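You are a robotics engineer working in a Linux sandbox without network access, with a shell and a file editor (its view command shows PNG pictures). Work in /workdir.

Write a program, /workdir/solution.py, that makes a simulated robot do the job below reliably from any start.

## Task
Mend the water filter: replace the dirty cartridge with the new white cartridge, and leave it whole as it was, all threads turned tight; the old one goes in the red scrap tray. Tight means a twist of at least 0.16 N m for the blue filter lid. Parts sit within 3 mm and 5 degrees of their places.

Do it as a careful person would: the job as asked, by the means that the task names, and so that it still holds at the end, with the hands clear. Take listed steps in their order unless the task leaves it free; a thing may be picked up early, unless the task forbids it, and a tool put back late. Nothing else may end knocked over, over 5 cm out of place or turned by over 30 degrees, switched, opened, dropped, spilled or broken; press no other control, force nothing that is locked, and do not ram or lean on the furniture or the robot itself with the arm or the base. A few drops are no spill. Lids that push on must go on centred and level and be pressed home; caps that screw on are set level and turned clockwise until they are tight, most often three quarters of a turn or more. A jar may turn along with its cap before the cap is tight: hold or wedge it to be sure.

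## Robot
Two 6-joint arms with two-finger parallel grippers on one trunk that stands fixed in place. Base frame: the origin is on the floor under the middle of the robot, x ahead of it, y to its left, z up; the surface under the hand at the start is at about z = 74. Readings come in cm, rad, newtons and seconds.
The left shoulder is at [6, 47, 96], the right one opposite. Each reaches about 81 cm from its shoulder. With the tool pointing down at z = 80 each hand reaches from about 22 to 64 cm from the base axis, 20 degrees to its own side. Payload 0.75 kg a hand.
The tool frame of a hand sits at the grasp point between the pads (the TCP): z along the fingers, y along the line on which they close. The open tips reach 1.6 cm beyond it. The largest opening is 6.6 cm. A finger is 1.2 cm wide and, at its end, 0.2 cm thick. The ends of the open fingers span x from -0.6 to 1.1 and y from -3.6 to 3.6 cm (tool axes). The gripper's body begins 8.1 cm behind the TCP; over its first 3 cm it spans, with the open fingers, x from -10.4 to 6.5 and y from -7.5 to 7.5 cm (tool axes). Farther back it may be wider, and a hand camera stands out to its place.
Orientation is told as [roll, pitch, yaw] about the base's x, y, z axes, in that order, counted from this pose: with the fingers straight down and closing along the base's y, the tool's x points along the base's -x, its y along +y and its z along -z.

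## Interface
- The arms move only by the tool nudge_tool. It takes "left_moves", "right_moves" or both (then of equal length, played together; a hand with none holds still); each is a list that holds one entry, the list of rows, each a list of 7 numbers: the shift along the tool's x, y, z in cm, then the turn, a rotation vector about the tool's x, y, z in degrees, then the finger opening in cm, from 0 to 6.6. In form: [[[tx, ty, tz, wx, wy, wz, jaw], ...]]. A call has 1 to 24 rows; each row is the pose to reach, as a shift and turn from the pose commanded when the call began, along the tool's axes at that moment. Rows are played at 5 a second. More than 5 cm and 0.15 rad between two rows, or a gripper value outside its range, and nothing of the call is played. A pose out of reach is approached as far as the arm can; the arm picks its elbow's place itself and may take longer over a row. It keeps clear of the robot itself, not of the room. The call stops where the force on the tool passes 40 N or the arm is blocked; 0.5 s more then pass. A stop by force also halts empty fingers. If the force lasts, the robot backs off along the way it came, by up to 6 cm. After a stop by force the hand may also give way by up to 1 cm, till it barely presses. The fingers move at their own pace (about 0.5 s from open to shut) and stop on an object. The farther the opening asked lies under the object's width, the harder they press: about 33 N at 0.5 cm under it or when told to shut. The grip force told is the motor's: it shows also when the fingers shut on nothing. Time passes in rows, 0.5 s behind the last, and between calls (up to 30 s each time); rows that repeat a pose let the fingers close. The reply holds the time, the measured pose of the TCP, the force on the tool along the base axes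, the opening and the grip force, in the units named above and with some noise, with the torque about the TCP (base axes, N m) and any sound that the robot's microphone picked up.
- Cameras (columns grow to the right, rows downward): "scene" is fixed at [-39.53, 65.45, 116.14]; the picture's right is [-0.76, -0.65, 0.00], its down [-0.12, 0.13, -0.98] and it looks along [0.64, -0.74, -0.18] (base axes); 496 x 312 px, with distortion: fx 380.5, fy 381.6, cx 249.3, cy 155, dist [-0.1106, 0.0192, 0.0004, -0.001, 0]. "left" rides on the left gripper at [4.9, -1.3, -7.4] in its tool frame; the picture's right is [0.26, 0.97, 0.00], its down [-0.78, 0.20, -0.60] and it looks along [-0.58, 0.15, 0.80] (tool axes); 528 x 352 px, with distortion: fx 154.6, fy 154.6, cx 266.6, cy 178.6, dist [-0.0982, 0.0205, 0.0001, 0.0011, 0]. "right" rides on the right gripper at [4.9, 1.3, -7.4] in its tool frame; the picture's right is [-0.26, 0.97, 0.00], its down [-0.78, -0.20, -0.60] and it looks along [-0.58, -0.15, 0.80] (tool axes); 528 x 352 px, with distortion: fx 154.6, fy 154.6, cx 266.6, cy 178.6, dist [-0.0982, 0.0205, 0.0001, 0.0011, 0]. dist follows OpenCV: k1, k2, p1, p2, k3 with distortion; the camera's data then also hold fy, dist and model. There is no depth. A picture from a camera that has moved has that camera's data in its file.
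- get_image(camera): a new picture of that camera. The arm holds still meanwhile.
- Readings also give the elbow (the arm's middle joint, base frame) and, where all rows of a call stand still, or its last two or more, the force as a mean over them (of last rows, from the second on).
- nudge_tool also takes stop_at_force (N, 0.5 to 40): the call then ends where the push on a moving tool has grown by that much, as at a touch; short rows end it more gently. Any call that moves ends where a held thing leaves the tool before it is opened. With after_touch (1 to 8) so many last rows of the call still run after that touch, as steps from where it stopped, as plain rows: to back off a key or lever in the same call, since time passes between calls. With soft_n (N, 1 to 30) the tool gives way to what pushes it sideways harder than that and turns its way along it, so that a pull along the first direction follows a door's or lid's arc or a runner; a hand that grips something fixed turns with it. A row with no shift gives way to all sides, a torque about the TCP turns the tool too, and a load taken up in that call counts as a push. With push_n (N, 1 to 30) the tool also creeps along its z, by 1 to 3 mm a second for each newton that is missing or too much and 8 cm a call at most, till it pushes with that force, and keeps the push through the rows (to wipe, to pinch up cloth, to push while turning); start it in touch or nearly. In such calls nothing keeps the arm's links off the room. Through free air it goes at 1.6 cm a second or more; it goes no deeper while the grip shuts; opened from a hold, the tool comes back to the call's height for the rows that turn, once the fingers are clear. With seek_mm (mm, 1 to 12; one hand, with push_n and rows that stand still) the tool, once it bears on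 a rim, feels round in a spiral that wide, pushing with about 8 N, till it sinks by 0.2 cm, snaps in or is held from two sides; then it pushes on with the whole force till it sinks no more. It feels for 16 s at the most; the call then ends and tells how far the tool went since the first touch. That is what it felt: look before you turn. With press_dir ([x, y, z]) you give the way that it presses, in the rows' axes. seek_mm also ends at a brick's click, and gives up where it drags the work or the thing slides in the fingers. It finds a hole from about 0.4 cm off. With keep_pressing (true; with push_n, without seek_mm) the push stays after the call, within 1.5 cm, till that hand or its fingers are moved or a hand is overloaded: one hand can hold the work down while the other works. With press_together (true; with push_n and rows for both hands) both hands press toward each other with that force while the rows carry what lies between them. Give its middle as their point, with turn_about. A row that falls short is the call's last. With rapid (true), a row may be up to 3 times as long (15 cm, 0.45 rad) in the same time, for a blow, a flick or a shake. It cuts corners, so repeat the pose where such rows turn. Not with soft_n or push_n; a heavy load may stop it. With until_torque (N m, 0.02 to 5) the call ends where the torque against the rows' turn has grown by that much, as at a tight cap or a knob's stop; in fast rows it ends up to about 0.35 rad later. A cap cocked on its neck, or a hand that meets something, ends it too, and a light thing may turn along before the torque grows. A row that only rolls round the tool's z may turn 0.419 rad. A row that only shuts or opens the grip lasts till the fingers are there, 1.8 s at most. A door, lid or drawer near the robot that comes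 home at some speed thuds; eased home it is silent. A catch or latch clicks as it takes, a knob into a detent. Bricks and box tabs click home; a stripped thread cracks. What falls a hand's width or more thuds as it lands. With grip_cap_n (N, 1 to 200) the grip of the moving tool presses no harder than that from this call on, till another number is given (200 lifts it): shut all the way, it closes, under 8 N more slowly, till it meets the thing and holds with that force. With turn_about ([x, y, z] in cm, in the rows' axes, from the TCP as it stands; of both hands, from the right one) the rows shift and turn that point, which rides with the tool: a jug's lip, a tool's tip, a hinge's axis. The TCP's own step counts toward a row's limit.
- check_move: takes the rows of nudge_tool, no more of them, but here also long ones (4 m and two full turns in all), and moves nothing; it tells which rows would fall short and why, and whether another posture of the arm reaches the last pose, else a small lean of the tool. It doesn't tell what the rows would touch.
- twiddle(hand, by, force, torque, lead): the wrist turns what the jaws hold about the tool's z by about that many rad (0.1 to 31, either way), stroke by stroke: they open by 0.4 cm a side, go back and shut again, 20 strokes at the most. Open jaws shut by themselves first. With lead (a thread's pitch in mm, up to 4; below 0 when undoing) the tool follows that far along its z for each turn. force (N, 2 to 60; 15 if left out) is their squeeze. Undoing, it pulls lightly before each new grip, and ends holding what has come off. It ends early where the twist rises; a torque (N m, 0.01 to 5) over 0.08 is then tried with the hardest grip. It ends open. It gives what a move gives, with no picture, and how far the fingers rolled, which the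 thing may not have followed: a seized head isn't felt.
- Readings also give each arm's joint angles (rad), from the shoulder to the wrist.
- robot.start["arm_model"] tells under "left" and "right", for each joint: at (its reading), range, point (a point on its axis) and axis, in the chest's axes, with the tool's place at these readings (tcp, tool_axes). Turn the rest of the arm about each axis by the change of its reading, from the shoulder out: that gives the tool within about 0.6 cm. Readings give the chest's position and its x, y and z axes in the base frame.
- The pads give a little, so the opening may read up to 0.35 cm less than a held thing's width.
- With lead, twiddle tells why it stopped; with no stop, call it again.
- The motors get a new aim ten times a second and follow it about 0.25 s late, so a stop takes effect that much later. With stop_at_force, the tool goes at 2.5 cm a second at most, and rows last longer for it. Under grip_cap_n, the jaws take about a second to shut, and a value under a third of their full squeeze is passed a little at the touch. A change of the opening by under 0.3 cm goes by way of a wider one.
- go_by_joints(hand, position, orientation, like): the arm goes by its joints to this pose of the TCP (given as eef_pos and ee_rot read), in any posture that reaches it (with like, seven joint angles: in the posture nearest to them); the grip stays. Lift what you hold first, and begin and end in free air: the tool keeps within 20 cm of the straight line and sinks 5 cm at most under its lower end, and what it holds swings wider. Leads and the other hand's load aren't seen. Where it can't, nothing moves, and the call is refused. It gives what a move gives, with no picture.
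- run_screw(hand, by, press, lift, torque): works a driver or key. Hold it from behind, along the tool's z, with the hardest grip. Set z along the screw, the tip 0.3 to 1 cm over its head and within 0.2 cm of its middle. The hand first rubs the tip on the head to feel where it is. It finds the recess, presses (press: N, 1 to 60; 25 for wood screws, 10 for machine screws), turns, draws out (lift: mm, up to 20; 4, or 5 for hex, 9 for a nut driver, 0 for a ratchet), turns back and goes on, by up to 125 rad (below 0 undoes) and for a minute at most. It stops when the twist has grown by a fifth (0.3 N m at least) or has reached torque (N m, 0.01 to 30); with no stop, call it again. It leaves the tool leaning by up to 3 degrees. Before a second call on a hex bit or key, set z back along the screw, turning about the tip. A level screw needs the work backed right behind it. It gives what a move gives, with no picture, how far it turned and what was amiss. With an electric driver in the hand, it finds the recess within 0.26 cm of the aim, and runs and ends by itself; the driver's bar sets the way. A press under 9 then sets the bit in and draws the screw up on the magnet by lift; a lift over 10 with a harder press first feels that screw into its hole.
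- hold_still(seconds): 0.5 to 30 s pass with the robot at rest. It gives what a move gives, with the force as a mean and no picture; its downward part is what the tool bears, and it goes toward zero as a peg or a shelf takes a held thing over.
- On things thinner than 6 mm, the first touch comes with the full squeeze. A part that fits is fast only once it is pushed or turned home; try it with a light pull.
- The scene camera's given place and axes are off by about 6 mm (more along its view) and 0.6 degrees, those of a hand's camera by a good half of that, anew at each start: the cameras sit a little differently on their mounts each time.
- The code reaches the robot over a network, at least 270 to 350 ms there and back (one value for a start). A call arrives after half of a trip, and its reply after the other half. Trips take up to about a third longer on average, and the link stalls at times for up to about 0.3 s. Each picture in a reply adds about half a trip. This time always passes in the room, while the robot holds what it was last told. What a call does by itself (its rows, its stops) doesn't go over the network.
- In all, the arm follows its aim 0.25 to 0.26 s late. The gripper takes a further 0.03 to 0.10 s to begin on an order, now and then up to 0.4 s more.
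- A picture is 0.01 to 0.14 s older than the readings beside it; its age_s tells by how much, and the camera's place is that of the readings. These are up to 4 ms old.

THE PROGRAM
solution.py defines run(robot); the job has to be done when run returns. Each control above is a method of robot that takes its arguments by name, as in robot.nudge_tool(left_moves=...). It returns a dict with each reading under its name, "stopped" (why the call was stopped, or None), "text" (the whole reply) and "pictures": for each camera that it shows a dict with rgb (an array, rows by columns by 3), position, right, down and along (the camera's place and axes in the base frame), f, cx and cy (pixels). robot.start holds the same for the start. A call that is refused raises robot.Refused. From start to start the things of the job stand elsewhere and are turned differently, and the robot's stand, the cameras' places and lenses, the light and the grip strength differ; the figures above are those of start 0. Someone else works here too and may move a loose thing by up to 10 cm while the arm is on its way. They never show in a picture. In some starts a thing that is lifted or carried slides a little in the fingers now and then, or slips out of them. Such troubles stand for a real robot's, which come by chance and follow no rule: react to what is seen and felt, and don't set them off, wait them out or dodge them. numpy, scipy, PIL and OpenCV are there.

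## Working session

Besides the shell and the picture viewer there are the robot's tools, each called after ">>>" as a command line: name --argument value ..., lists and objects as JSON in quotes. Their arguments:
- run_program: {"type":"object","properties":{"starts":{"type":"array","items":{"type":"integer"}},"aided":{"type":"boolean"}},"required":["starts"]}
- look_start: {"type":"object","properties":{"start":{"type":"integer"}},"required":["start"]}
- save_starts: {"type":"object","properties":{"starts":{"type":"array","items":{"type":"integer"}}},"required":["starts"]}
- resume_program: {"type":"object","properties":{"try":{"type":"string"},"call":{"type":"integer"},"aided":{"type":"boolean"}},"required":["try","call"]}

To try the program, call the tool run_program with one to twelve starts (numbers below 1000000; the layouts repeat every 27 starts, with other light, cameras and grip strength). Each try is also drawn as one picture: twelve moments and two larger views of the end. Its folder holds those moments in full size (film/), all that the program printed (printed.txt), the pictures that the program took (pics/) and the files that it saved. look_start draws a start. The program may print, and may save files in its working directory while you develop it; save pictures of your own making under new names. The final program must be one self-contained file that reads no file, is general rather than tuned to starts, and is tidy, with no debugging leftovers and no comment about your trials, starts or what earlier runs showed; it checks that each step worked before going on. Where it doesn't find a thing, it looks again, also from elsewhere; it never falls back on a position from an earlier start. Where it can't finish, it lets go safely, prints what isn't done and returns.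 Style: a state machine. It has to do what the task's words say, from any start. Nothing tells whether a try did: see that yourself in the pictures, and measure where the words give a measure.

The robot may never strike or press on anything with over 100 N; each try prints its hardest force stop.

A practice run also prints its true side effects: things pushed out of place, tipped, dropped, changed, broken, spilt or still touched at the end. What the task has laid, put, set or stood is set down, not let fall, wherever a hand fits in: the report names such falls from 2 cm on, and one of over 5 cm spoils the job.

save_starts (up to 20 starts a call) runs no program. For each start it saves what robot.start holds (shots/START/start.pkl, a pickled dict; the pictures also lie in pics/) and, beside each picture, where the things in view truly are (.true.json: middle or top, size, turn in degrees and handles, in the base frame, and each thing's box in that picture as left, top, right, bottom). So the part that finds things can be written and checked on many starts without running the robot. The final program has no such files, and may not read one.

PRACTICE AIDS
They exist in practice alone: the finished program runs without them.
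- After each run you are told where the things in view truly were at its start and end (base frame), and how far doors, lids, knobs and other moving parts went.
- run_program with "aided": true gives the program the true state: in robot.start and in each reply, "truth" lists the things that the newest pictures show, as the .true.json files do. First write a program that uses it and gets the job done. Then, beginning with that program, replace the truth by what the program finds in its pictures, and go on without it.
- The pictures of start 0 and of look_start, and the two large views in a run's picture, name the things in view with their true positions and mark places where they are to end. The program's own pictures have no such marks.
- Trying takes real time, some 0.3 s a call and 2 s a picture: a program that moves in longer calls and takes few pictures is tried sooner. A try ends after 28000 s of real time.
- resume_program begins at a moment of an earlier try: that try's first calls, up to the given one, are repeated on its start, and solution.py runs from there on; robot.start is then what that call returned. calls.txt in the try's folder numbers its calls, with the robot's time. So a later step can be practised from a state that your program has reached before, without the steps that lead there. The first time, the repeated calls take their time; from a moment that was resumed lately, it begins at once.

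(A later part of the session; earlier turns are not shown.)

>>> run_program --starts '[67,68,69,70,71,72,73,74]' --aided true

```text
start 67: the program ran to its end; ended at 668 s after 374 calls; force stops 0; side effects: none; picture: runs/025_start67/film.png
truly, at the start (base frame, cm): water filter housing middle [46.1, -11.8, 80.5], turned -106.0 degrees; white cartridge middle [54.4, 4.6, 80.1], turned 105.0 degrees; blue filter lid middle [46.1, -11.8, 89.7], turned -106.0 degrees; dirty cartridge middle [46.1, -11.8, 83.7], turned -106.0 degrees; scrap tray top [44.0, -32.0, 74.4], turned -90.0 degrees; cap holder middle [35.0, 2.0, 75.1], turned -90.0 degrees; brown pizza box lid flap middle [45.5, 26.2, 74.1], turned to 0.0 degrees (shut 90.0, open 0.0); brown pizza box right lid wing middle [34.2, 37.7, 74.1], turned to 0.0 degrees (shut 90.0, open 0.0); red scrap tray middle [44.0, -32.0, 75.5], turned -90.0 degrees
truly, at the end (base frame, cm): water filter housing middle [46.2, -11.8, 80.5], turned -105.0 degrees; white cartridge middle [46.2, -11.7, 83.7], turned 73.0 degrees; blue filter lid middle [46.2, -11.8, 89.7], turned -18.0 degrees; dirty cartridge middle [44.1, -32.1, 80.5], turned -125.0 degrees; scrap tray top [44.0, -32.0, 74.4], turned -90.0 degrees; brown pizza box right lid wing middle [34.2, 37.7, 74.1], turned to 0.0 degrees (shut 90.0, open 0.0); red scrap tray middle [44.0, -32.0, 75.5], turned -90.0 degrees; brown pizza box right back ear middle [33.2, 50.4, 74.1], turned to 0.0 degrees (shut 90.0, open 0.0); brown pizza box lid middle [45.5, 38.1, 74.1], turned to 0.0 degrees (shut 90.0, open 0.0); brown pizza box lid flap middle [45.5, 26.2, 74.1], turned to 0.0 degrees (shut 90.0, open 0.0); brown pizza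 box back wall middle [45.5, 50.4, 74.1], turned to -0.0 degrees (shut 90.0, open 0.0); brown pizza box left lid wing middle [56.8, 37.7, 74.1], turned to 0.0 degrees (shut 90.0, open 0.0); brown pizza box right side middle [33.2, 63.2, 74.1], turned to 0.0 degrees (shut 90.0, open 0.0); brown pizza box left back ear middle [57.8, 50.4, 74.1], turned to 0.0 degrees (shut 90.0, open 0.0); brown pizza box middle [45.5, 63.2, 74.1], turned -180.0 degrees; leaflet middle [70.7, -39.4, 87.3], turned -94.0 degrees
truly, parts that move: brown pizza box lid flap turns from 90 (shut) to 0 (open) degrees: 0 at the start, 0 to 0 on the way, 0 at the end; brown pizza box right lid wing turns from 90 (shut) to 0 (open) degrees: 0 at the start, 0 to 0 on the way, 0 at the end; brown pizza box lid turns from 90 (shut) to 0 (open) degrees: 0 at the start, 0 to 0 on the way, 0 at the end; brown pizza box left lid wing turns from 90 (shut) to 0 (open) degrees: 0 at the start, 0 to 0 on the way, 0 at the end; brown pizza box back wall turns from 90 (shut) to 0 (open) degrees: -0 at the start, -0 to -0 on the way, -0 at the end; brown pizza box left back ear turns from 90 (shut) to 0 (open) degrees: 0 at the start, 0 to 0 on the way, 0 at the end; brown pizza box right back ear turns from 90 (shut) to 0 (open) degrees: 0 at the start, 0 to 0 on the way, 0 at the end; brown pizza box right side turns from 90 (shut) to 0 (open) degrees: 0 at the start, 0 to 0 on the way, 0 at the end

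start 68: the program ran to its end; ended at 750 s after 435 calls; force stops 0; side effects: none; picture: runs/025_start68/film.png
truly, at the start (base frame, cm): water filter housing middle [52.6, -13.4, 80.5], turned -121.0 degrees; white cartridge middle [57.2, 8.4, 80.1], turned -115.0 degrees; blue filter lid middle [52.6, -13.4, 89.7], turned -121.0 degrees; dirty cartridge middle [52.6, -13.4, 83.7], turned -121.0 degrees; scrap tray top [49.0, -32.0, 74.4], turned -90.0 degrees; cap holder middle [40.0, 2.0, 75.1], turned -90.0 degrees; brown pizza box lid flap middle [50.5, 26.2, 74.1], turned to 0.0 degrees (shut 90.0, open 0.0); red scrap tray middle [49.0, -32.0, 75.5], turned -90.0 degrees; brown pizza box right lid wing middle [39.2, 37.7, 74.1], turned to 0.0 degrees (shut 90.0, open 0.0); brown pizza box lid middle [50.5, 38.1, 74.1], turned to 0.0 degrees (shut 90.0, open 0.0)
truly, at the end (base frame, cm): water filter housing middle [52.8, -13.4, 80.5], turned -122.0 degrees; white cartridge middle [52.9, -13.3, 83.7], turned -153.0 degrees; blue filter lid middle [52.8, -13.4, 89.7], turned -51.0 degrees; dirty cartridge middle [48.7, -32.4, 80.5], turned -138.0 degrees; scrap tray top [48.9, -32.4, 74.4], turned -90.0 degrees; brown pizza box right lid wing middle [39.2, 37.7, 74.1], turned to 0.0 degrees (shut 90.0, open 0.0); brown pizza box right back ear middle [38.2, 50.4, 74.1], turned to 0.0 degrees (shut 90.0, open 0.0); red scrap tray middle [48.9, -32.4, 75.5], turned -90.0 degrees; brown pizza box lid middle [50.5, 38.1, 74.1], turned to 0.0 degrees (shut 90.0, open 0.0); brown pizza box lid flap middle [50.5, 26.2, 74.1], turned to 0.0 degrees (shut 90.0, open 0.0); brown pizza box back wall middle [50.5, 50.4, 74.1],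 turned to -0.0 degrees (shut 90.0, open 0.0); brown pizza box right side middle [38.2, 63.2, 74.1], turned to 0.0 degrees (shut 90.0, open 0.0); brown pizza box left lid wing middle [61.8, 37.7, 74.1], turned to 0.0 degrees (shut 90.0, open 0.0); brown pizza box middle [50.5, 63.2, 74.1], turned -180.0 degrees; brown pizza box left back ear middle [62.8, 50.4, 74.1], turned to 0.0 degrees (shut 90.0, open 0.0)
truly, parts that move: brown pizza box lid flap turns from 90 (shut) to 0 (open) degrees: 0 at the start, 0 to 0 on the way, 0 at the end; brown pizza box right lid wing turns from 90 (shut) to 0 (open) degrees: 0 at the start, 0 to 0 on the way, 0 at the end; brown pizza box lid turns from 90 (shut) to 0 (open) degrees: 0 at the start, 0 to 0 on the way, 0 at the end; brown pizza box left lid wing turns from 90 (shut) to 0 (open) degrees: 0 at the start, 0 to 0 on the way, 0 at the end; brown pizza box back wall turns from 90 (shut) to 0 (open) degrees: -0 at the start, -0 to -0 on the way, -0 at the end; brown pizza box right back ear turns from 90 (shut) to 0 (open) degrees: 0 at the start, 0 to 0 on the way, 0 at the end; brown pizza box left back ear turns from 90 (shut) to 0 (open) degrees: 0 at the start, 0 to 0 on the way, 0 at the end; brown pizza box right side turns from 90 (shut) to 0 (open) degrees: 0 at the start, 0 to 0 on the way, 0 at the end

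start 69: the program ran to its end; ended at 760 s after 451 calls; force stops 0; side effects: none; picture: runs/025_start69/film.png
truly, at the start (base frame, cm): water filter housing middle [38.4, -12.1, 80.5], turned -74.0 degrees; white cartridge middle [51.0, 1.6, 80.1], turned -14.0 degrees; blue filter lid middle [38.4, -12.1, 89.7], turned -74.0 degrees; dirty cartridge middle [38.4, -12.1, 83.7], turned -74.0 degrees; scrap tray top [44.0, -32.0, 74.4], turned -90.0 degrees; cap holder middle [35.0, 2.0, 75.1], turned -90.0 degrees; brown pizza box lid flap middle [45.5, 26.2, 74.1], turned to 0.0 degrees (shut 90.0, open 0.0); red scrap tray middle [44.0, -32.0, 75.5], turned -90.0 degrees; brown pizza box right lid wing middle [34.2, 37.7, 74.1], turned to 0.0 degrees (shut 90.0, open 0.0); brown pizza box lid middle [45.5, 38.0, 74.1], turned to 0.0 degrees (shut 90.0, open 0.0)
truly, at the end (base frame, cm): water filter housing middle [38.2, -12.3, 80.5], turned -74.0 degrees; white cartridge middle [38.1, -12.4, 83.7], turned -14.0 degrees; blue filter lid middle [38.2, -12.3, 89.7], turned -13.0 degrees; dirty cartridge middle [44.2, -32.0, 80.5], turned -115.0 degrees; scrap tray top [44.0, -32.0, 74.4], turned -90.0 degrees; brown pizza box right lid wing middle [34.2, 37.7, 74.1], turned to 0.0 degrees (shut 90.0, open 0.0); red scrap tray middle [44.0, -32.0, 75.5], turned -90.0 degrees; brown pizza box lid middle [45.5, 38.0, 74.1], turned to 0.0 degrees (shut 90.0, open 0.0); brown pizza box right back ear middle [33.2, 50.4, 74.1], turned to 0.0 degrees (shut 90.0, open 0.0); brown pizza box lid flap middle [45.5, 26.2, 74.1], turned to 0.0 degrees (shut 90.0, open 0.0); brown pizza box back wall middle [45.5, 50.3, 74.1], turned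 to -0.0 degrees (shut 90.0, open 0.0); brown pizza box left lid wing middle [56.8, 37.7, 74.1], turned to 0.0 degrees (shut 90.0, open 0.0); brown pizza box middle [45.5, 63.2, 74.1], turned 180.0 degrees; leaflet middle [71.9, -39.7, 87.3], turned -89.0 degrees
truly, parts that move: brown pizza box lid flap turns from 90 (shut) to 0 (open) degrees: 0 at the start, 0 to 0 on the way, 0 at the end; brown pizza box right lid wing turns from 90 (shut) to 0 (open) degrees: 0 at the start, 0 to 0 on the way, 0 at the end; brown pizza box lid turns from 90 (shut) to 0 (open) degrees: 0 at the start, 0 to 0 on the way, 0 at the end; brown pizza box left lid wing turns from 90 (shut) to 0 (open) degrees: 0 at the start, 0 to 0 on the way, 0 at the end; brown pizza box back wall turns from 90 (shut) to 0 (open) degrees: -0 at the start, -0 to -0 on the way, -0 at the end; brown pizza box left back ear turns from 90 (shut) to 0 (open) degrees: 0 at the start, 0 to 0 on the way, 0 at the end; brown pizza box right back ear turns from 90 (shut) to 0 (open) degrees: 0 at the start, 0 to 0 on the way, 0 at the end; brown pizza box right side turns from 90 (shut) to 0 (open) degrees: 0 at the start, 0 to 0 on the way, 0 at the end
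  the old cartridge slipped out of the hand

start 70: the program ran to its end; ended at 607 s after 345 calls; force stops 0; side effects: none; picture: runs/025_start70/film.png
truly, at the start (base frame, cm): water filter housing middle [43.7, -10.7, 80.5], turned -92.0 degrees; white cartridge middle [49.2, 5.2, 80.1], turned 168.0 degrees; blue filter lid middle [43.7, -10.7, 89.7], turned -92.0 degrees; dirty cartridge middle [43.7, -10.7, 83.7], turned -92.0 degrees; scrap tray top [45.3, -27.7, 74.4], turned 92.0 degrees; cap holder middle [30.0, -3.0, 75.1], turned -90.0 degrees; brown pizza box lid flap middle [40.5, 21.2, 74.1], turned to 0.0 degrees (shut 90.0, open 0.0); brown pizza box right lid wing middle [29.2, 32.7, 74.1], turned to 0.0 degrees (shut 90.0, open 0.0); brown pizza box lid middle [40.5, 33.1, 74.1], turned to 0.0 degrees (shut 90.0, open 0.0); red scrap tray middle [45.3, -27.7, 75.5], turned 92.0 degrees
truly, at the end (base frame, cm): water filter housing middle [43.9, -10.6, 80.5], turned -91.0 degrees; white cartridge middle [43.8, -10.6, 83.7], turned 139.0 degrees; blue filter lid middle [43.9, -10.6, 89.7], turned -28.0 degrees; dirty cartridge middle [45.3, -27.6, 80.5], turned -109.0 degrees; scrap tray top [45.3, -27.7, 74.4], turned 92.0 degrees; brown pizza box right lid wing middle [29.2, 32.7, 74.1], turned to 0.0 degrees (shut 90.0, open 0.0); brown pizza box lid middle [40.5, 33.1, 74.1], turned to 0.0 degrees (shut 90.0, open 0.0); brown pizza box right back ear middle [28.2, 45.4, 74.1], turned to 0.0 degrees (shut 90.0, open 0.0); brown pizza box back wall middle [40.5, 45.4, 74.1], turned to -0.0 degrees (shut 90.0, open 0.0); red scrap tray middle [45.3, -27.7, 75.5], turned 92.0 degrees; brown pizza box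 lid flap middle [40.5, 21.2, 74.1], turned to 0.0 degrees (shut 90.0, open 0.0); brown pizza box left lid wing middle [51.8, 32.7, 74.1], turned to 0.0 degrees (shut 90.0, open 0.0); brown pizza box left back ear middle [52.8, 45.4, 74.1], turned to 0.0 degrees (shut 90.0, open 0.0); brown pizza box right side middle [28.2, 58.2, 74.1], turned to 0.0 degrees (shut 90.0, open 0.0); brown pizza box middle [40.5, 58.2, 74.1], turned -180.0 degrees; brown pizza box left side middle [52.8, 58.2, 74.1], turned to 0.0 degrees (shut 90.0, open 0.0)
truly, parts that move: brown pizza box lid flap turns from 90 (shut) to 0 (open) degrees: 0 at the start, 0 to 0 on the way, 0 at the end; brown pizza box right lid wing turns from 90 (shut) to 0 (open) degrees: 0 at the start, 0 to 0 on the way, 0 at the end; brown pizza box lid turns from 90 (shut) to 0 (open) degrees: 0 at the start, 0 to 0 on the way, 0 at the end; brown pizza box left lid wing turns from 90 (shut) to 0 (open) degrees: 0 at the start, 0 to 0 on the way, 0 at the end; brown pizza box back wall turns from 90 (shut) to 0 (open) degrees: -0 at the start, -0 to -0 on the way, -0 at the end; brown pizza box right back ear turns from 90 (shut) to 0 (open) degrees: 0 at the start, 0 to 0 on the way, 0 at the end; brown pizza box left back ear turns from 90 (shut) to 0 (open) degrees: 0 at the start, 0 to 0 on the way, 0 at the end; brown pizza box right side turns from 90 (shut) to 0 (open) degrees: 0 at the start, 0 to 0 on the way, 0 at the end

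start 71: the program ran to its end; ended at 629 s after 379 calls; force stops 0; side effects: none; picture: runs/025_start71/film.png
truly, at the start (base frame, cm): water filter housing middle [48.1, -15.0, 80.5], turned -104.0 degrees; white cartridge middle [56.4, 15.9, 80.1], turned 140.0 degrees; blue filter lid middle [48.1, -15.0, 89.7], turned -104.0 degrees; dirty cartridge middle [48.1, -15.0, 83.7], turned -104.0 degrees; scrap tray top [44.0, -32.0, 74.4], turned -90.0 degrees; red scrap tray middle [44.0, -32.0, 75.5], turned -90.0 degrees; cap holder middle [35.0, 2.0, 75.1], turned -90.0 degrees; leaflet middle [71.2, -40.4, 87.3], turned -86.0 degrees; brown pizza box lid flap middle [45.5, 26.2, 74.1], turned to 0.0 degrees (shut 90.0, open 0.0)
truly, at the end (base frame, cm): water filter housing middle [48.1, -15.0, 80.5], turned -104.0 degrees; white cartridge middle [48.0, -14.9, 83.7], turned 110.0 degrees; yellow centring cap middle [48.0, -14.9, 90.1], turned -99.0 degrees; blue filter lid middle [48.1, -15.0, 89.7], turned -36.0 degrees; dirty cartridge middle [44.1, -32.0, 80.5], turned -119.0 degrees; scrap tray top [44.0, -32.0, 74.4], turned -90.0 degrees; brown pizza box right lid wing middle [34.2, 37.7, 74.1], turned to 0.0 degrees (shut 90.0, open 0.0); red scrap tray middle [44.0, -32.0, 75.5], turned -90.0 degrees; brown pizza box lid middle [45.5, 38.0, 74.1], turned to 0.0 degrees (shut 90.0, open 0.0); brown pizza box right back ear middle [33.2, 50.4, 74.1], turned to 0.0 degrees (shut 90.0, open 0.0); brown pizza box lid flap middle [45.5, 26.2, 74.1], turned to 0.0 degrees (shut 90.0, open 0.0); brown pizza box back wall middle [45.5, 50.3, 74.1], turned to -0.0 degrees (shut 90.0, open 0.0); brown pizza box left lid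 wing middle [56.8, 37.7, 74.1], turned to 0.0 degrees (shut 90.0, open 0.0); brown pizza box middle [45.5, 63.2, 74.1], turned 180.0 degrees; leaflet middle [71.2, -40.4, 87.3], turned -86.0 degrees
truly, parts that move: brown pizza box lid flap turns from 90 (shut) to 0 (open) degrees: 0 at the start, 0 to 0 on the way, 0 at the end; brown pizza box right lid wing turns from 90 (shut) to 0 (open) degrees: 0 at the start, 0 to 0 on the way, 0 at the end; brown pizza box lid turns from 90 (shut) to 0 (open) degrees: 0 at the start, 0 to 0 on the way, 0 at the end; brown pizza box left lid wing turns from 90 (shut) to 0 (open) degrees: 0 at the start, 0 to 0 on the way, 0 at the end; brown pizza box back wall turns from 90 (shut) to 0 (open) degrees: -0 at the start, -0 to -0 on the way, -0 at the end; brown pizza box left back ear turns from 90 (shut) to 0 (open) degrees: 0 at the start, 0 to 0 on the way, 0 at the end; brown pizza box right back ear turns from 90 (shut) to 0 (open) degrees: 0 at the start, 0 to 0 on the way, 0 at the end; brown pizza box right side turns from 90 (shut) to 0 (open) degrees: 0 at the start, 0 to 0 on the way, 0 at the end

start 72: the program ran to its end; ended at 616 s after 364 calls; force stops 0; side effects: none; picture: runs/025_start72/film.png
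truly, at the start (base frame, cm): water filter housing middle [44.9, -11.5, 80.5], turned -81.0 degrees; white cartridge middle [45.7, 3.2, 80.1], turned -75.0 degrees; blue filter lid middle [44.9, -11.5, 89.7], turned -81.0 degrees; dirty cartridge middle [44.9, -11.5, 83.7], turned -81.0 degrees; scrap tray top [44.0, -32.0, 74.4], turned -90.0 degrees; cap holder middle [35.0, 2.0, 75.1], turned -90.0 degrees; red scrap tray middle [44.0, -32.0, 75.5], turned -90.0 degrees; brown pizza box lid flap middle [45.5, 26.2, 74.1], turned to 0.0 degrees (shut 90.0, open 0.0)
truly, at the end (base frame, cm): water filter housing middle [44.9, -11.5, 80.5], turned -80.0 degrees; white cartridge middle [44.8, -11.4, 83.7], turned -103.0 degrees; blue filter lid middle [44.9, -11.5, 89.7], turned -15.0 degrees; dirty cartridge middle [43.9, -31.9, 80.5], turned -102.0 degrees; scrap tray top [44.0, -32.0, 74.4], turned -90.0 degrees; brown pizza box right lid wing middle [34.2, 37.7, 74.1], turned to 0.0 degrees (shut 90.0, open 0.0); red scrap tray middle [44.0, -32.0, 75.5], turned -90.0 degrees; brown pizza box lid middle [45.5, 38.1, 74.1], turned to 0.0 degrees (shut 90.0, open 0.0); brown pizza box right back ear middle [33.2, 50.4, 74.1], turned to 0.0 degrees (shut 90.0, open 0.0); brown pizza box back wall middle [45.5, 50.4, 74.1], turned to -0.0 degrees (shut 90.0, open 0.0); brown pizza box lid flap middle [45.5, 26.2, 74.1], turned to 0.0 degrees (shut 90.0, open 0.0); brown pizza box left lid wing middle [56.8, 37.7, 74.1], turned to 0.0 degrees (shut 90.0, open 0.0); leaflet middle [67.6, -38.7, 87.3], turned -97.0 degrees; brown pizza box right side middle [33.2, 63.2, 74.1], turned to 0.0 degrees (shut 90.0, open 0.0); brown pizza box left back ear middle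 [57.8, 50.4, 74.1], turned to 0.0 degrees (shut 90.0, open 0.0); brown pizza box middle [45.5, 63.2, 74.1], turned -180.0 degrees
truly, parts that move: brown pizza box lid flap turns from 90 (shut) to 0 (open) degrees: 0 at the start, 0 to 0 on the way, 0 at the end; brown pizza box right lid wing turns from 90 (shut) to 0 (open) degrees: 0 at the start, 0 to 0 on the way, 0 at the end; brown pizza box lid turns from 90 (shut) to 0 (open) degrees: 0 at the start, 0 to 0 on the way, 0 at the end; brown pizza box left lid wing turns from 90 (shut) to 0 (open) degrees: 0 at the start, 0 to 0 on the way, 0 at the end; brown pizza box back wall turns from 90 (shut) to 0 (open) degrees: -0 at the start, -0 to -0 on the way, -0 at the end; brown pizza box left back ear turns from 90 (shut) to 0 (open) degrees: 0 at the start, 0 to 0 on the way, 0 at the end; brown pizza box right back ear turns from 90 (shut) to 0 (open) degrees: 0 at the start, 0 to 0 on the way, 0 at the end; brown pizza box right side turns from 90 (shut) to 0 (open) degrees: 0 at the start, 0 to 0 on the way, 0 at the end

start 73: the program ran to its end; ended at 648 s after 373 calls; force stops 0; side effects: none; picture: runs/025_start73/film.png
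truly, at the start (base frame, cm): water filter housing middle [44.6, -10.7, 80.5], turned -90.0 degrees; white cartridge middle [55.6, 9.0, 80.1], turned -163.0 degrees; blue filter lid middle [44.6, -10.7, 89.7], turned -90.0 degrees; dirty cartridge middle [44.6, -10.7, 83.7], turned -90.0 degrees; scrap tray top [44.0, -32.0, 74.4], turned -90.0 degrees; cap holder middle [35.0, 2.0, 75.1], turned -90.0 degrees; red scrap tray middle [44.0, -32.0, 75.5], turned -90.0 degrees; leaflet middle [65.5, -40.7, 87.3], turned -87.0 degrees; brown pizza box lid flap middle [45.5, 26.2, 74.1], turned to 0.0 degrees (shut 90.0, open 0.0)
truly, at the end (base frame, cm): water filter housing middle [44.6, -10.6, 80.5], turned -89.0 degrees; white cartridge middle [44.6, -10.6, 83.7], turned -141.0 degrees; yellow centring cap middle [44.6, -10.6, 90.1], turned -91.0 degrees; blue filter lid middle [44.6, -10.6, 89.7], turned -20.0 degrees; dirty cartridge middle [43.9, -32.0, 80.5], turned -112.0 degrees; scrap tray top [44.0, -32.0, 74.4], turned -90.0 degrees; brown pizza box right lid wing middle [34.2, 37.7, 74.1], turned to 0.0 degrees (shut 90.0, open 0.0); red scrap tray middle [44.0, -32.0, 75.5], turned -90.0 degrees; brown pizza box lid middle [45.5, 38.0, 74.1], turned to 0.0 degrees (shut 90.0, open 0.0); brown pizza box lid flap middle [45.5, 26.2, 74.1], turned to 0.0 degrees (shut 90.0, open 0.0); brown pizza box back wall middle [45.5, 50.3, 74.1], turned to -0.0 degrees (shut 90.0, open 0.0); leaflet middle [65.5, -40.7, 87.3], turned -87.0 degrees; brown pizza box left lid wing middle [56.8, 37.7, 74.1], turned to 0.0 degrees (shut 90.0, open 0.0)
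truly, parts that move: brown pizza box lid flap turns from 90 (shut) to 0 (open) degrees: 0 at the start, 0 to 0 on the way, 0 at the end; brown pizza box right lid wing turns from 90 (shut) to 0 (open) degrees: 0 at the start, 0 to 0 on the way, 0 at the end; brown pizza box lid turns from 90 (shut) to 0 (open) degrees: 0 at the start, 0 to 0 on the way, 0 at the end; brown pizza box left lid wing turns from 90 (shut) to 0 (open) degrees: 0 at the start, 0 to 0 on the way, 0 at the end; brown pizza box back wall turns from 90 (shut) to 0 (open) degrees: -0 at the start, -0 to -0 on the way, -0 at the end; brown pizza box left back ear turns from 90 (shut) to 0 (open) degrees: 0 at the start, 0 to 0 on the way, 0 at the end; brown pizza box right back ear turns from 90 (shut) to 0 (open) degrees: 0 at the start, 0 to 0 on the way, 0 at the end; brown pizza box right side turns from 90 (shut) to 0 (open) degrees: 0 at the start, 0 to 0 on the way, 0 at the end

start 74: the program ran to its end; ended at 602 s after 346 calls; force stops 0; side effects: none; picture: runs/025_start74/film.png
truly, at the start (base frame, cm): water filter housing middle [49.5, -15.4, 80.5], turned -83.0 degrees; white cartridge middle [38.8, 10.8, 80.1], turned 68.0 degrees; blue filter lid middle [49.5, -15.4, 89.7], turned -83.0 degrees; dirty cartridge middle [49.5, -15.4, 83.7], turned -83.0 degrees; scrap tray top [44.0, -37.0, 74.4], turned -90.0 degrees; cap holder middle [35.0, -3.0, 75.1], turned -90.0 degrees; brown pizza box lid flap middle [45.5, 21.2, 74.1], turned to 0.0 degrees (shut 90.0, open 0.0); red scrap tray middle [44.0, -37.0, 75.5], turned -90.0 degrees; brown pizza box right lid wing middle [34.2, 32.7, 74.1], turned to 0.0 degrees (shut 90.0, open 0.0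)
truly, at the end (base frame, cm): water filter housing middle [49.5, -15.3, 80.5], turned -83.0 degrees; white cartridge middle [49.4, -15.3, 83.7], turned 43.0 degrees; blue filter lid middle [49.5, -15.3, 89.7], turned -21.0 degrees; dirty cartridge middle [43.9, -36.9, 80.5], turned -104.0 degrees; scrap tray top [44.0, -37.0, 74.4], turned -90.0 degrees; brown pizza box right lid wing middle [34.2, 32.7, 74.1], turned to 0.0 degrees (shut 90.0, open 0.0); red scrap tray middle [44.0, -37.0, 75.5], turned -90.0 degrees; brown pizza box right back ear middle [33.2, 45.4, 74.1], turned to 0.0 degrees (shut 90.0, open 0.0); brown pizza box lid middle [45.5, 33.0, 74.1], turned to 0.0 degrees (shut 90.0, open 0.0); brown pizza box back wall middle [45.5, 45.3, 74.1], turned to -0.0 degrees (shut 90.0, open 0.0); brown pizza box right side middle [33.2, 58.2, 74.1], turned to 0.0 degrees (shut 90.0, open 0.0); brown pizza box lid flap middle [45.5, 21.2, 74.1], turned to 0.0 degrees (shut 90.0, open 0.0); brown pizza box middle [45.5, 58.2, 74.1], turned 180.0 degrees; brown pizza box left lid wing middle [56.8, 32.7, 74.1], turned to 0.0 degrees (shut 90.0, open 0.0); brown pizza box left back ear middle [57.8, 45.4, 74.1], turned to 0.0 degrees (shut 90.0, open 0.0); brown pizza box left side middle [57.8, 58.2, 74.1], turned to 0.0 degrees (shut 90.0, open 0.0)
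truly, parts that move: brown pizza box lid flap turns from 90 (shut) to 0 (open) degrees: 0 at the start, 0 to 0 on the way, 0 at the end; brown pizza box right lid wing turns from 90 (shut) to 0 (open) degrees: 0 at the start, 0 to 0 on the way, 0 at the end; brown pizza box lid turns from 90 (shut) to 0 (open) degrees: 0 at the start, 0 to 0 on the way, 0 at the end; brown pizza box left lid wing turns from 90 (shut) to 0 (open) degrees: 0 at the start, 0 to 0 on the way, 0 at the end; brown pizza box back wall turns from 90 (shut) to 0 (open) degrees: -0 at the start, -0 to -0 on the way, -0 at the end; brown pizza box right back ear turns from 90 (shut) to 0 (open) degrees: 0 at the start, 0 to 0 on the way, 0 at the end; brown pizza box left back ear turns from 90 (shut) to 0 (open) degrees: 0 at the start, 0 to 0 on the way, 0 at the end; brown pizza box right side turns from 90 (shut) to 0 (open) degrees: 0 at the start, 0 to 0 on the way, 0 at the end
```

```bash
cd /workdir && cp -r src old/src_025 && ls && ls src dev && wc -l src/* && cat dev/mk.sh
```

```text
dev
old
pics
runs
shots
solution.py
src
start0
view
dev:
base.py
drop.py
e1.py
e10.py
e2.py
e3.py
e4.py
e5.py
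e6.py
e7.py
e8.py
e9.py
ecommon.py
ed.py
emb.py
fallen.py
holdeval.py
holds.pkl
holdset.py
k.py
lag.py
lag2.py
lidland.py
lidmeas.py
lidset.py
mk.sh
mont.py
moved.py
off.py
r1.py
r2.py
rec.py
reg.py
res.py
slides.py
t1.py
t2.py
t3.py
t4.py
t5.py
t6.py
trace.py
vis.py
why.sh

src:
10_base.py
20_arm.py
30_view.py
40_fit.py
50_things.py
60_bench.py
70_job.py
  102 src/10_base.py
  188 src/20_arm.py
  204 src/30_view.py
  121 src/40_fit.py
  264 src/50_things.py
  291 src/60_bench.py
  261 src/70_job.py
 1431 total
# sh dev/mk.sh        -> traced build;  sh dev/mk.sh final -> tidy build
if [ "$1" = final ]; then cat src/[1-8]*.py > solution.py; else cat src/[1-8]*.py dev/trace.py > solution.py; fi
python3 -c "import ast;ast.parse(open('solution.py').read())"
```

```bash
cd /workdir && cat src/10_base.py src/20_arm.py src/30_view.py
```

```text
"""Replace the cartridge of the water filter.

The hand cameras first calibrate both arms on the grain of the table. A state machine then unscrews the lid, parks it
and the centring cap under it, swaps the cartridges and puts the filter together again.
"""
from collections import Counter, namedtuple
from functools import reduce

import cv2
import numpy as np
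from scipy.optimize import least_squares
from scipy.spatial.transform import Rotation

TABLE = 74.0
OPEN = 6.6
UP = np.array([0.0, 0.0, 1.0])
FINGERS_DOWN = np.diag([-1.0, 1.0, -1.0])
DEG = np.pi / 180


class Trouble(Exception):
    """A step did not work."""


# ---------------------------------------------------------------- geometry

def norm(v):
    return float(np.linalg.norm(v))


def turn(vector):
    return cv2.Rodrigues(np.asarray(vector, float))[0]


def turn_vector(matrix):
    return Rotation.from_matrix(matrix).as_rotvec()


def tool_axes(yaw, lean=0.0):
    """Fingers down, then leaned toward the heading `yaw`."""
    return turn(UP * yaw) @ turn([0, -lean, 0]) @ FINGERS_DOWN


def at(xy, z):
    return np.array([xy[0], xy[1], z], float)


def wrap(angle, period=2 * np.pi):
    return (angle + period / 2) % period - period / 2


class Pose:
    """A place and three axes. Calling it carries points from its frame into the outer one."""

    def __init__(self, p, rot=np.eye(3)):
        self.p, self.rot = np.array(p, float), rot

    def __call__(self, points):
        return self.p + np.asarray(points) @ self.rot.T

    def __matmul__(self, other):
        return Pose(self(other.p), self.rot @ other.rot)

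    def inverse(self):
        return Pose(-self.p @ self.rot, self.rot.T)

    def raised(self, by):
        return Pose(self.p + UP * by, self.rot)

    def level(self, z):
        return Pose(at(self.p, z), self.rot)

    @property
    def yaw(self):
        return np.arctan2(-self.rot[0, 1], self.rot[1, 1])

    @property
    def tilt(self):
        return np.arccos(np.clip(self.rot[2, 2], -1, 1))


def upright(p, yaw=0.0):
    return Pose(p, turn(UP * yaw))


def tipped(angle):
    return Pose(np.zeros(3), turn([0, angle, 0]))


def apart(a, b):
    """The distance between two places, seen from above."""
    return norm(a[:2] - b[:2])


def blur(image, sigma):
    return cv2.GaussianBlur(image, (0, 0), sigma)


def sample(image, uv):
    return cv2.remap(image, np.clip(uv, -1e4, 1e4).astype(np.float32), None, cv2.INTER_LINEAR)


# ---------------------------------------------------------------- arms

class Chain:
    """The nominal kinematics of an arm."""

    def __init__(self, start, side):
        model = start["arm_model"][side]
        origin, axes = np.array(start["chest position"]), np.array(start["chest axes"])
        self.used = [i for i, axis in enumerate(model["axis"]) if norm(axis) > 0.5]
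        self.zero = np.array(model["at"])[self.used]
        self.limits = np.array(model["range"])[self.used]
        self.points = np.array(model["point"])[self.used] @ axes + origin
        self.axes = np.array(model["axis"])[self.used] @ axes
        self.axes /= np.linalg.norm(self.axes, axis=1, keepdims=True)
        self.tcp = np.array(model["tcp"]) @ axes + origin
        self.tool = Rotation.from_matrix((np.array(model["tool_axes"]) @ axes).T).as_matrix()

    def forward(self, q):
        """The tool's pose and the Jacobian."""
        rot, shift, axes, points = np.eye(3), np.zeros(3), [], []
        for axis, point, angle in zip(self.axes, self.points, q - self.zero):
            axes.append(rot @ axis)
            points.append(rot @ point + shift)
            rot = rot @ turn(axis * angle)
            shift = points[-1] - rot @ point
        p = rot @ self.tcp + shift
        return Pose(p, rot @ self.tool), np.vstack([np.cross(axes, p - np.array(points)).T, np.array(axes).T])

    def inverse(self, goal, q):
        """The joint angles for a pose, found from q, and by how many cm they miss it."""
        q = np.array(q, float)
        for _ in range(50):
            now, jac = self.forward(q)
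            error = np.r_[goal.p - now.p, 20 * turn_vector(goal.rot @ now.rot.T)]
            if norm(error) < 1e-3:
                break
            jac[3:] *= 20
            step = np.linalg.solve(jac.T @ jac + 0.2 * np.eye(6), jac.T @ error)
            q += step / max(1, abs(step).max() / 0.3)
            q = np.r_[np.clip(q, *self.limits.T)[:5], wrap(q[5])]
        return q, norm(error) + 20 * norm(q - np.clip(q, *self.limits.T))


class Arm:
    """An arm with soft, sticky joints, moved by the true pose of its tool."""

    STICKING = np.array([0.10, 0.85, 0.35, 0.12, 0.22, 0.25]) * DEG
    SAG = np.array([0.0, -0.5, -0.3, 0.0, 0.0, 0.0]) * DEG
    STRETCH, WRIST = 59.3, [0, 0, -20.0]

    def __init__(self, robot, side):
        self.robot, self.side = robot, side
        self.chain = Chain(robot.start, side)
        self.shoulder = self.chain.points[1]
        self.errors = np.zeros(12)  # joint offsets, then shift and turn of the camera on its mount
        self.lag = np.zeros(6)      # by how much each joint's aim leads it
        self.jaw = OPEN
        self.load = None            # the thing in the hand
        self.hold = None            # the tool's pose in that thing's frame
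        self.width = 0.0            # the opening at which it was gripped
        self.read(robot.start)
        self.mount = self.pose().inverse() @ View(robot.start["pictures"][side])

    def read(self, reply):
        self.stopped = reply.get("stopped")
        rot = Rotation.from_euler("xyz", reply[self.side + "_ee_rot"]).as_matrix() @ FINGERS_DOWN
        q = np.array(reply[self.side + "_joint angles"])[self.chain.used]
        self.q = self.chain.inverse(Pose(reply[self.side + "_eef_pos"], rot), q)[0]
        self.opening = reply[self.side + "_opening"]
        self.push = reply[self.side + "_ft_force"][2]
        self.twist = reply[self.side + "_ft_torque"][2]

    def pose(self, q=None):
        return self.chain.forward((self.q if q is None else q) + self.errors[:6])[0]

    def camera(self, q, errors):
        mount = Pose(self.mount.p + errors[6:9], turn(errors[9:]) @ self.mount.rot)
        return self.chain.forward(q + errors[:6])[0] @ mount

    def joints(self, goal, near=None):
        q, miss = self.chain.inverse(goal, (self.q if near is None else near) + self.errors[:6])
        return q - self.errors[:6], miss

    def heading(self, p):
        return np.arctan2(p[1] - self.shoulder[1], p[0] - self.shoulder[0])

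    def drawn_in(self, goal):
        """The pose, shifted toward the shoulder at its own height as far as the arm's length needs."""
        out = goal(self.WRIST) - self.shoulder
        excess = norm(out[:2]) - np.sqrt(self.STRETCH ** 2 - out[2] ** 2)
        return Pose(goal.p - at(out, 0) * max(excess, 0) / norm(out[:2]), goal.rot)

    def reaches(self, goal):
        q, miss = self.joints(goal)
        return miss < 0.02 and q[4] > 0.25 and norm(goal(self.WRIST) - self.shoulder) < self.STRETCH

    def aim(self):
        return self.q + self.lag + self.SAG

    def send(self, rows, **options):
        rows = [np.r_[row, self.jaw].round(4).tolist() for row in rows]
        self.read(self.robot.nudge_tool(**{self.side + "_moves": [rows]}, **options))

    def play(self, aims):
        """Send joint aims as rows."""
        origin = self.chain.forward(self.aim())[0].inverse()
        steps = [origin @ self.chain.forward(aim)[0] for aim in aims]
        self.send([np.r_[step.p, turn_vector(step.rot) / DEG] for step in steps])
        self.lag = np.clip(aims[-1] - self.SAG - self.q, -self.STICKING, self.STICKING)
        if self.load and self.opening < 0.6 * self.width:
            self.load, lost = None, self.load
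            lost.pose = upright(at(self.pose().p, lost.level()))
            raise Trouble(f"the {lost.name} slipped out of the hand")
        if self.stopped:
            raise Trouble(f"the {self.side} arm was stopped: {self.stopped}")

    def move(self, goal, step=3.0, swing=0.11):
        """Go straight to a pose, leading each joint by what its friction holds back."""
        start, end = self.pose(), self.joints(self.drawn_in(goal))[0]
        way = [self.pose(q).rot for q in np.linspace(self.q, end, 9)]
        spin = 8 * max(norm(turn_vector(a @ b.T)) for a, b in zip(way, way[1:]))
        count = int(np.ceil(max(norm(goal.p - start.p) / step, spin / swing, 1)))
        q, lag, aims = self.q, self.lag, [self.aim()]
        for part in np.arange(1, count + 1) / count:
            guide = self.q + (end - self.q) * part
            between = Pose(start.p + (goal.p - start.p) * part, self.pose(guide).rot)
            new, miss = self.joints(self.drawn_in(between), guide)
            if miss > 0.6:
                raise Trouble(f"the {self.side} arm cannot reach {goal.p.round(1)}")
            share = np.clip((abs(new - q) - 0.05 * DEG / count) / (0.1 * DEG), 0, 1)
            lag = lag + share * (np.sign(new - q) * self.STICKING - lag)
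            q, aim = new, new + lag + self.SAG
            row = self.pose(aims[-1]).inverse() @ self.pose(aim)
            pieces = 1 + int(max(norm(row.p) / 4.8, norm(turn_vector(row.rot)) / 0.145))
            aims += list(np.linspace(aims[-1], aim, pieces + 1)[1:])
        for first in range(1, len(aims), 24):
            self.play(aims[first:first + 24])

    def settle(self, goal, point=(0, 0, 0), within=0.1, height=0.25):
        """Correct the pose until a point of the tool is where that pose would have it."""
        for attempt in range(12):
            now = self.pose()
            error, slack = goal(point) - now(point), 1 + attempt / 8
            if max(norm(error[:2]) / within, abs(error[2]) / height,
                   norm(turn_vector(goal.rot @ now.rot.T)) / DEG) < slack:
                return
            self.move(goal, step=0.8)
        raise Trouble(f"the {self.side} hand does not come to rest at {goal.p.round(1)}")

    def rise(self, z, step=1.0):
        """Go straight up to height z."""
        goal = self.pose().level(z)
        for _ in range(3):
            if self.pose().p[2] < z - 0.5:
                self.move(goal, step)

    def lower(self, goal, step=0.5):
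        """Sink toward a pose in short steps, until there or held up; tells how far above it the tool stays."""
        gap, stalls = self.pose().p[2] - goal.p[2], 0
        while gap > 0.1 and stalls < 3:
            way = min(step, gap + 0.1)
            self.move(goal.raised(gap - way), step=0.4)
            before, gap = gap, self.pose().p[2] - goal.p[2]
            stalls = stalls + 1 if before - gap < 0.3 * way else 0
            if self.push > (7 if stalls else 11):
                break
        return gap

    def roll(self, angle, per_row, **options):
        """Turn the wrist, clockwise from above where the angle is positive."""
        count = min(int(np.ceil(abs(angle) / per_row)), 23)
        self.send([[0, 0, 0, 0, 0, part * angle / DEG] for part in np.linspace(0, 1, count + 1)], **options)
        self.lag[5] = 0

    def grip(self, jaw):
        self.jaw = jaw
        self.send(np.zeros((3, 6)))

    def let_go(self):
        """Open a little and stop bearing down, so that the fingertips drag nothing along."""
        self.load, self.jaw = None, min(1.6 * self.width, OPEN)
        self.send([np.r_[0.8 * UP @ self.pose().rot, 0, 0, 0]] * 4)
        self.lag = np.zeros(6)

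    def look(self):
        return View(self.robot.get_image(camera=self.side)["pictures"][self.side], self)


# ---------------------------------------------------------------- pictures

class View(Pose):
    """A picture and the pose of its camera."""

    def __init__(self, picture, arm=None):
        axes = np.stack([picture[k] for k in ("right", "down", "along")], 1)
        super().__init__(picture["position"], Rotation.from_matrix(axes).as_matrix())
        self.rgb = np.asarray(picture["rgb"], np.float32)
        self.smooth = blur(self.rgb, 0.7)
        self.focal = np.array([picture["f"], picture.get("fy", picture["f"])])
        self.centre = np.array([picture["cx"], picture["cy"]])
        self.dist = np.array(picture.get("dist", np.zeros(5)), float)
        self.arm = arm
        if arm:
            self.q = arm.chain.inverse(self @ arm.mount.inverse(), arm.q)[0]
            self.follow_model()
            self.opening, self.load, self.hold = arm.opening, arm.load, arm.hold

    def project(self, points):
        local = (points - self.p) @ self.rot
        depth = np.maximum(local[..., 2], 1e-3)
        x, y = local[..., 0] / depth, local[..., 1] / depth
        r2 = np.minimum(x * x + y * y, 9)
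        k1, k2, p1, p2, k3 = self.dist
        gain = 1 + r2 * (k1 + r2 * (k2 + r2 * k3))
        return np.stack([x * gain + 2 * p1 * x * y + p2 * (r2 + 2 * x * x),
                         y * gain + 2 * p2 * x * y + p1 * (r2 + 2 * y * y)], -1) * self.focal + self.centre

    def detail(self, point):
        """How closely the view shows a point: zero if it is out of sight, else the more the nearer it is."""
        return sample(free_pixels(self), self.project(point[None, None]))[0, 0] / norm(point - self.p)

    def tool(self):
        """The pose of the tool that carries the camera."""
        return self @ self.arm.camera(self.q, self.arm.errors).inverse() @ self.arm.pose(self.q)

    def follow_model(self):
        camera = self.arm.camera(self.q, self.arm.errors)
        self.p, self.rot = camera.p, camera.rot

    def correct(self, change):
        self.p, self.rot = self.p + change[:3], turn(change[3:]) @ self.rot

    def off_model(self, errors=None):
        """Shift and turn from where the arm's model puts the camera."""
        camera = self.arm.camera(self.q, self.arm.errors if errors is None else errors)
        return np.r_[self.p - camera.p, turn_vector(self.rot @ camera.rot.T)]


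def plane(xs, ys, z):
    x, y = np.meshgrid(xs, ys, indexing="ij")
    return np.stack([x, y, np.full_like(x, z)], -1)


class Table:
    """A map of the table's grain. Matching pictures on it tells the cameras' true poses and the arms' errors."""

    PER_CM, CELL = 4, 20
    GRID = plane(np.arange(15, 85, 1 / PER_CM), np.arange(-60, 40, 1 / PER_CM), TABLE)
    CELLS = GRID[CELL // 2::CELL, CELL // 2::CELL]
    ERROR_WEIGHT = 1 / np.r_[np.array([0.7, 0.7, 0.8, 2.5, 2.5, 2.5]) * DEG, [0.4] * 3, [0.4 * DEG] * 3] ** 2
    POSE_WEIGHT = 1 / np.r_[[0.04] * 3, [0.06 * DEG] * 3] ** 2
    ROUGH_WEIGHT = 1 / np.r_[[0.6] * 3, [3 * DEG] * 3] ** 2

    def __init__(self, arms):
        self.arms, self.views, self.map = arms, [], None

    def grain(self, view):
        """The fine pattern of the wood as seen from straight above, and where the view shows it."""
        if not hasattr(view, "wood"):
            r, g, b = cv2.split(blur(view.rgb, 1.2) + 2)
            wood = ((r > 70) & (r > 1.35 * b) & (g > 1.12 * b) & (r < 1.9 * g) & (r > 1.05 * g)).astype(np.uint8)
            wood = cv2.erode(cv2.dilate(wood, np.ones((3, 3))), np.ones((9, 9)), borderValue=0)
            view.wood = np.dstack([np.log(view.rgb @ np.float32([0.3, 0.55, 0.15]) + 10), wood])
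        light, seen = cv2.split(sample(view.wood, view.project(self.GRID)))
        ray = self.GRID - view.p
        seen = ((seen > 0.99) & (np.hypot(ray[..., 0], ray[..., 1]) < -1.5 * ray[..., 2])).astype(np.float32)
        fine, wide = (blur(light * seen, sigma) / (blur(seen, sigma) + 1e-4) for sigma in (0.8, 3.5))
        return (fine - wide) * seen, seen

    @staticmethod
    def flow(view, points):
        """How table points seen by fixed pixels move with the camera's shift and turn."""
        ray = points - view.p
        shift = np.tile(np.eye(2, 3), (len(points), 1, 1))
        shift[:, :, 2] = -ray[:, :2] / ray[:, 2:]
        return np.concatenate([shift, np.cross(ray[:, None], shift)], 2)

    def match(self, first, second):
        """Places where two patterns agree, the small shifts between them there and their weights."""
        def total(image):
            return cv2.resize(image, self.CELLS.shape[1::-1], interpolation=cv2.INTER_AREA) * self.CELL ** 2

        both = cv2.erode(first[1] * second[1], np.ones((3, 3)))
        gx, gy = (g * both * self.PER_CM for g in np.gradient((first[0] + second[0]) / 2))
        a, b = first[0] * both, second[0] * both
        count = total(both)
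        good = (count > 0.3 * self.CELL ** 2) & (total(a * b) > 0.45 * np.sqrt(total(a * a) * total(b * b) + 1e-9))
        tensor = np.stack([total(u * v)[good] for u in (gx, gy) for v in (gx, gy)], 1).reshape(-1, 2, 2)
        spread = np.linalg.inv(tensor + 1e-6 * np.eye(2))
        shifts = np.einsum("nij,nj->ni", spread, np.stack([total(g * (b - a))[good] for g in (gx, gy)], 1))
        noise = 12 * total((b - a) ** 2)[good] / count[good] + 1e-5
        return self.CELLS[good], shifts, np.linalg.inv(spread * noise[:, None, None] + 0.02 ** 2 * np.eye(2))

    @staticmethod
    def normal_equations(jac, shifts, weights, guess):
        rest = shifts + jac @ guess
        misfit = np.einsum("ni,nij,nj->n", rest, weights, rest)
        weighted = jac.transpose(0, 2, 1) @ (weights / (1 + misfit / max(6, 3 * np.median(misfit)))[:, None, None])
        return (weighted @ jac).sum(0), (weighted @ shifts[..., None]).sum(0)[:, 0]

    def search(self, view, reach):
        """Bring a view that lies up to `reach` cm off onto the map; tells how well they then agree."""
        pattern, seen = self.grain(view)
        far, half = int(reach * self.PER_CM), 18
        padded = np.pad(self.map[0], far)
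        points, scores = [], []
        for i in range(half, seen.shape[0] - half, half):
            for j in range(half, seen.shape[1] - half, half):
                patch = np.s_[i - half:i + half, j - half:j + half]
                if seen[patch].mean() < 0.6 or self.map[1][patch].mean() < 0.4:
                    continue
                around = padded[i - half:i + half + 2 * far, j - half:j + half + 2 * far]
                own = (pattern[patch] ** 2).sum() + 1e-6
                other = np.maximum(cv2.matchTemplate(around ** 2, seen[patch], cv2.TM_CCORR), 0) + 0.1 * own
                scores.append(cv2.matchTemplate(around, pattern[patch], cv2.TM_CCORR) / np.sqrt(own * other))
                points.append(self.GRID[i, j])
        count = len(points)
        if count < 5:
            return 0.0
        scores = np.maximum(scores, 0.01) ** 2
        jac = self.flow(view, np.array(points))
        peaks = np.stack(np.unravel_index(scores.reshape(count, -1).argmax(1), scores.shape[1:]), 1)
        odds = scores.max((1, 2)).astype(float) ** 2
        picks = np.random.default_rng(0).choice(count, (3000, 4), p=odds / odds.sum())
        a = jac[picks].reshape(-1, 8, 6).transpose(0, 2, 1) / 0.15
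        b = (peaks[picks].reshape(-1, 8, 1) - far) / self.PER_CM / 0.15
        guesses = np.linalg.solve(a @ a.transpose(0, 2, 1) + np.diag(self.ROUGH_WEIGHT), a @ b)[..., 0]
        cells = np.clip(np.rint(np.einsum("nij,kj->kni", jac, guesses) * self.PER_CM).astype(int) + far, 0, 2 * far)
        agreement = scores[np.arange(count), cells[..., 0], cells[..., 1]].mean(1)
        view.correct(guesses[agreement.argmax()])
        return agreement.max()

    def add(self, view):
        """Take a view into the map, if it fits."""
        view.follow_model()
        if self.views:
            self.search(view, 8)
            if self.search(view, 2) < 0.25:
                return False
        self.views.append(view)
        self.adjust(2)
        return True

    def adjust(self, rounds):
        """Fit all the map's views and both arms' errors together."""
        count = len(self.views)
        size = 6 * count + 12 * len(self.arms)
        slots = np.arange(6 * count).reshape(count, 6)
        arm_slots = dict(zip(self.arms, np.arange(6 * count, size).reshape(-1, 12)))
        for _ in range(rounds):
            base, pull = np.zeros((size, size)), np.zeros(size)
            for arm, index in arm_slots.items():
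                base[index, index] += self.ERROR_WEIGHT
                pull[index] += self.ERROR_WEIGHT * arm.errors
            for view, slot in zip(self.views, slots):
                off = view.off_model()
                slopes = [(view.off_model(view.arm.errors + d) - off) / 1e-4 for d in np.eye(12) * 1e-4]
                jac, index = np.hstack([np.eye(6), np.transpose(slopes)]), np.r_[slot, arm_slots[view.arm]]
                base[np.ix_(index, index)] += jac.T * self.POSE_WEIGHT @ jac
                pull[index] += jac.T * self.POSE_WEIGHT @ off
            grains = [self.grain(view) for view in self.views]
            pairs = []
            for i in range(count):
                for j in range(i):
                    points, shifts, weights = self.match(grains[i], grains[j])
                    if len(points) > 5:
                        jac = np.concatenate([self.flow(self.views[i], points), -self.flow(self.views[j], points)], 2)
                        pairs.append((np.r_[slots[i], slots[j]], jac, shifts, weights * 2 / count))
            change = np.zeros(size)
            for _ in range(4):
                matrix, vector = base.copy(), pull.copy()
                for index, *pair in pairs:
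                    block, part = self.normal_equations(*pair, change[index])
                    matrix[np.ix_(index, index)] += block
                    vector[index] += part
                change = -np.linalg.solve(matrix, vector)
            for view, slot in zip(self.views, slots):
                view.correct(change[slot])
            for arm, index in arm_slots.items():
                arm.errors = arm.errors + change[index]
        pattern, seen = np.sum([self.grain(view) for view in self.views], 0)
        self.map = pattern / np.maximum(seen, 1), np.minimum(seen, 1)

    def bare(self):
        """The cells of the map at which the views agree on the grain."""
        grains = [self.grain(view) for view in self.views]
        count = sum(seen for _, seen in grains)
        even = np.array([p / np.sqrt(blur(p * p, 4) / (blur(seen, 4) + 1e-3) + 1e-5) for p, seen in grains])
        agreement = (even.sum(0) ** 2 - (even ** 2).sum(0)) / np.maximum(count * (count - 1), 1)
        return cv2.morphologyEx(np.uint8(blur(agreement, 4) > 0.25), cv2.MORPH_OPEN, np.ones((13, 13))) > 0
```

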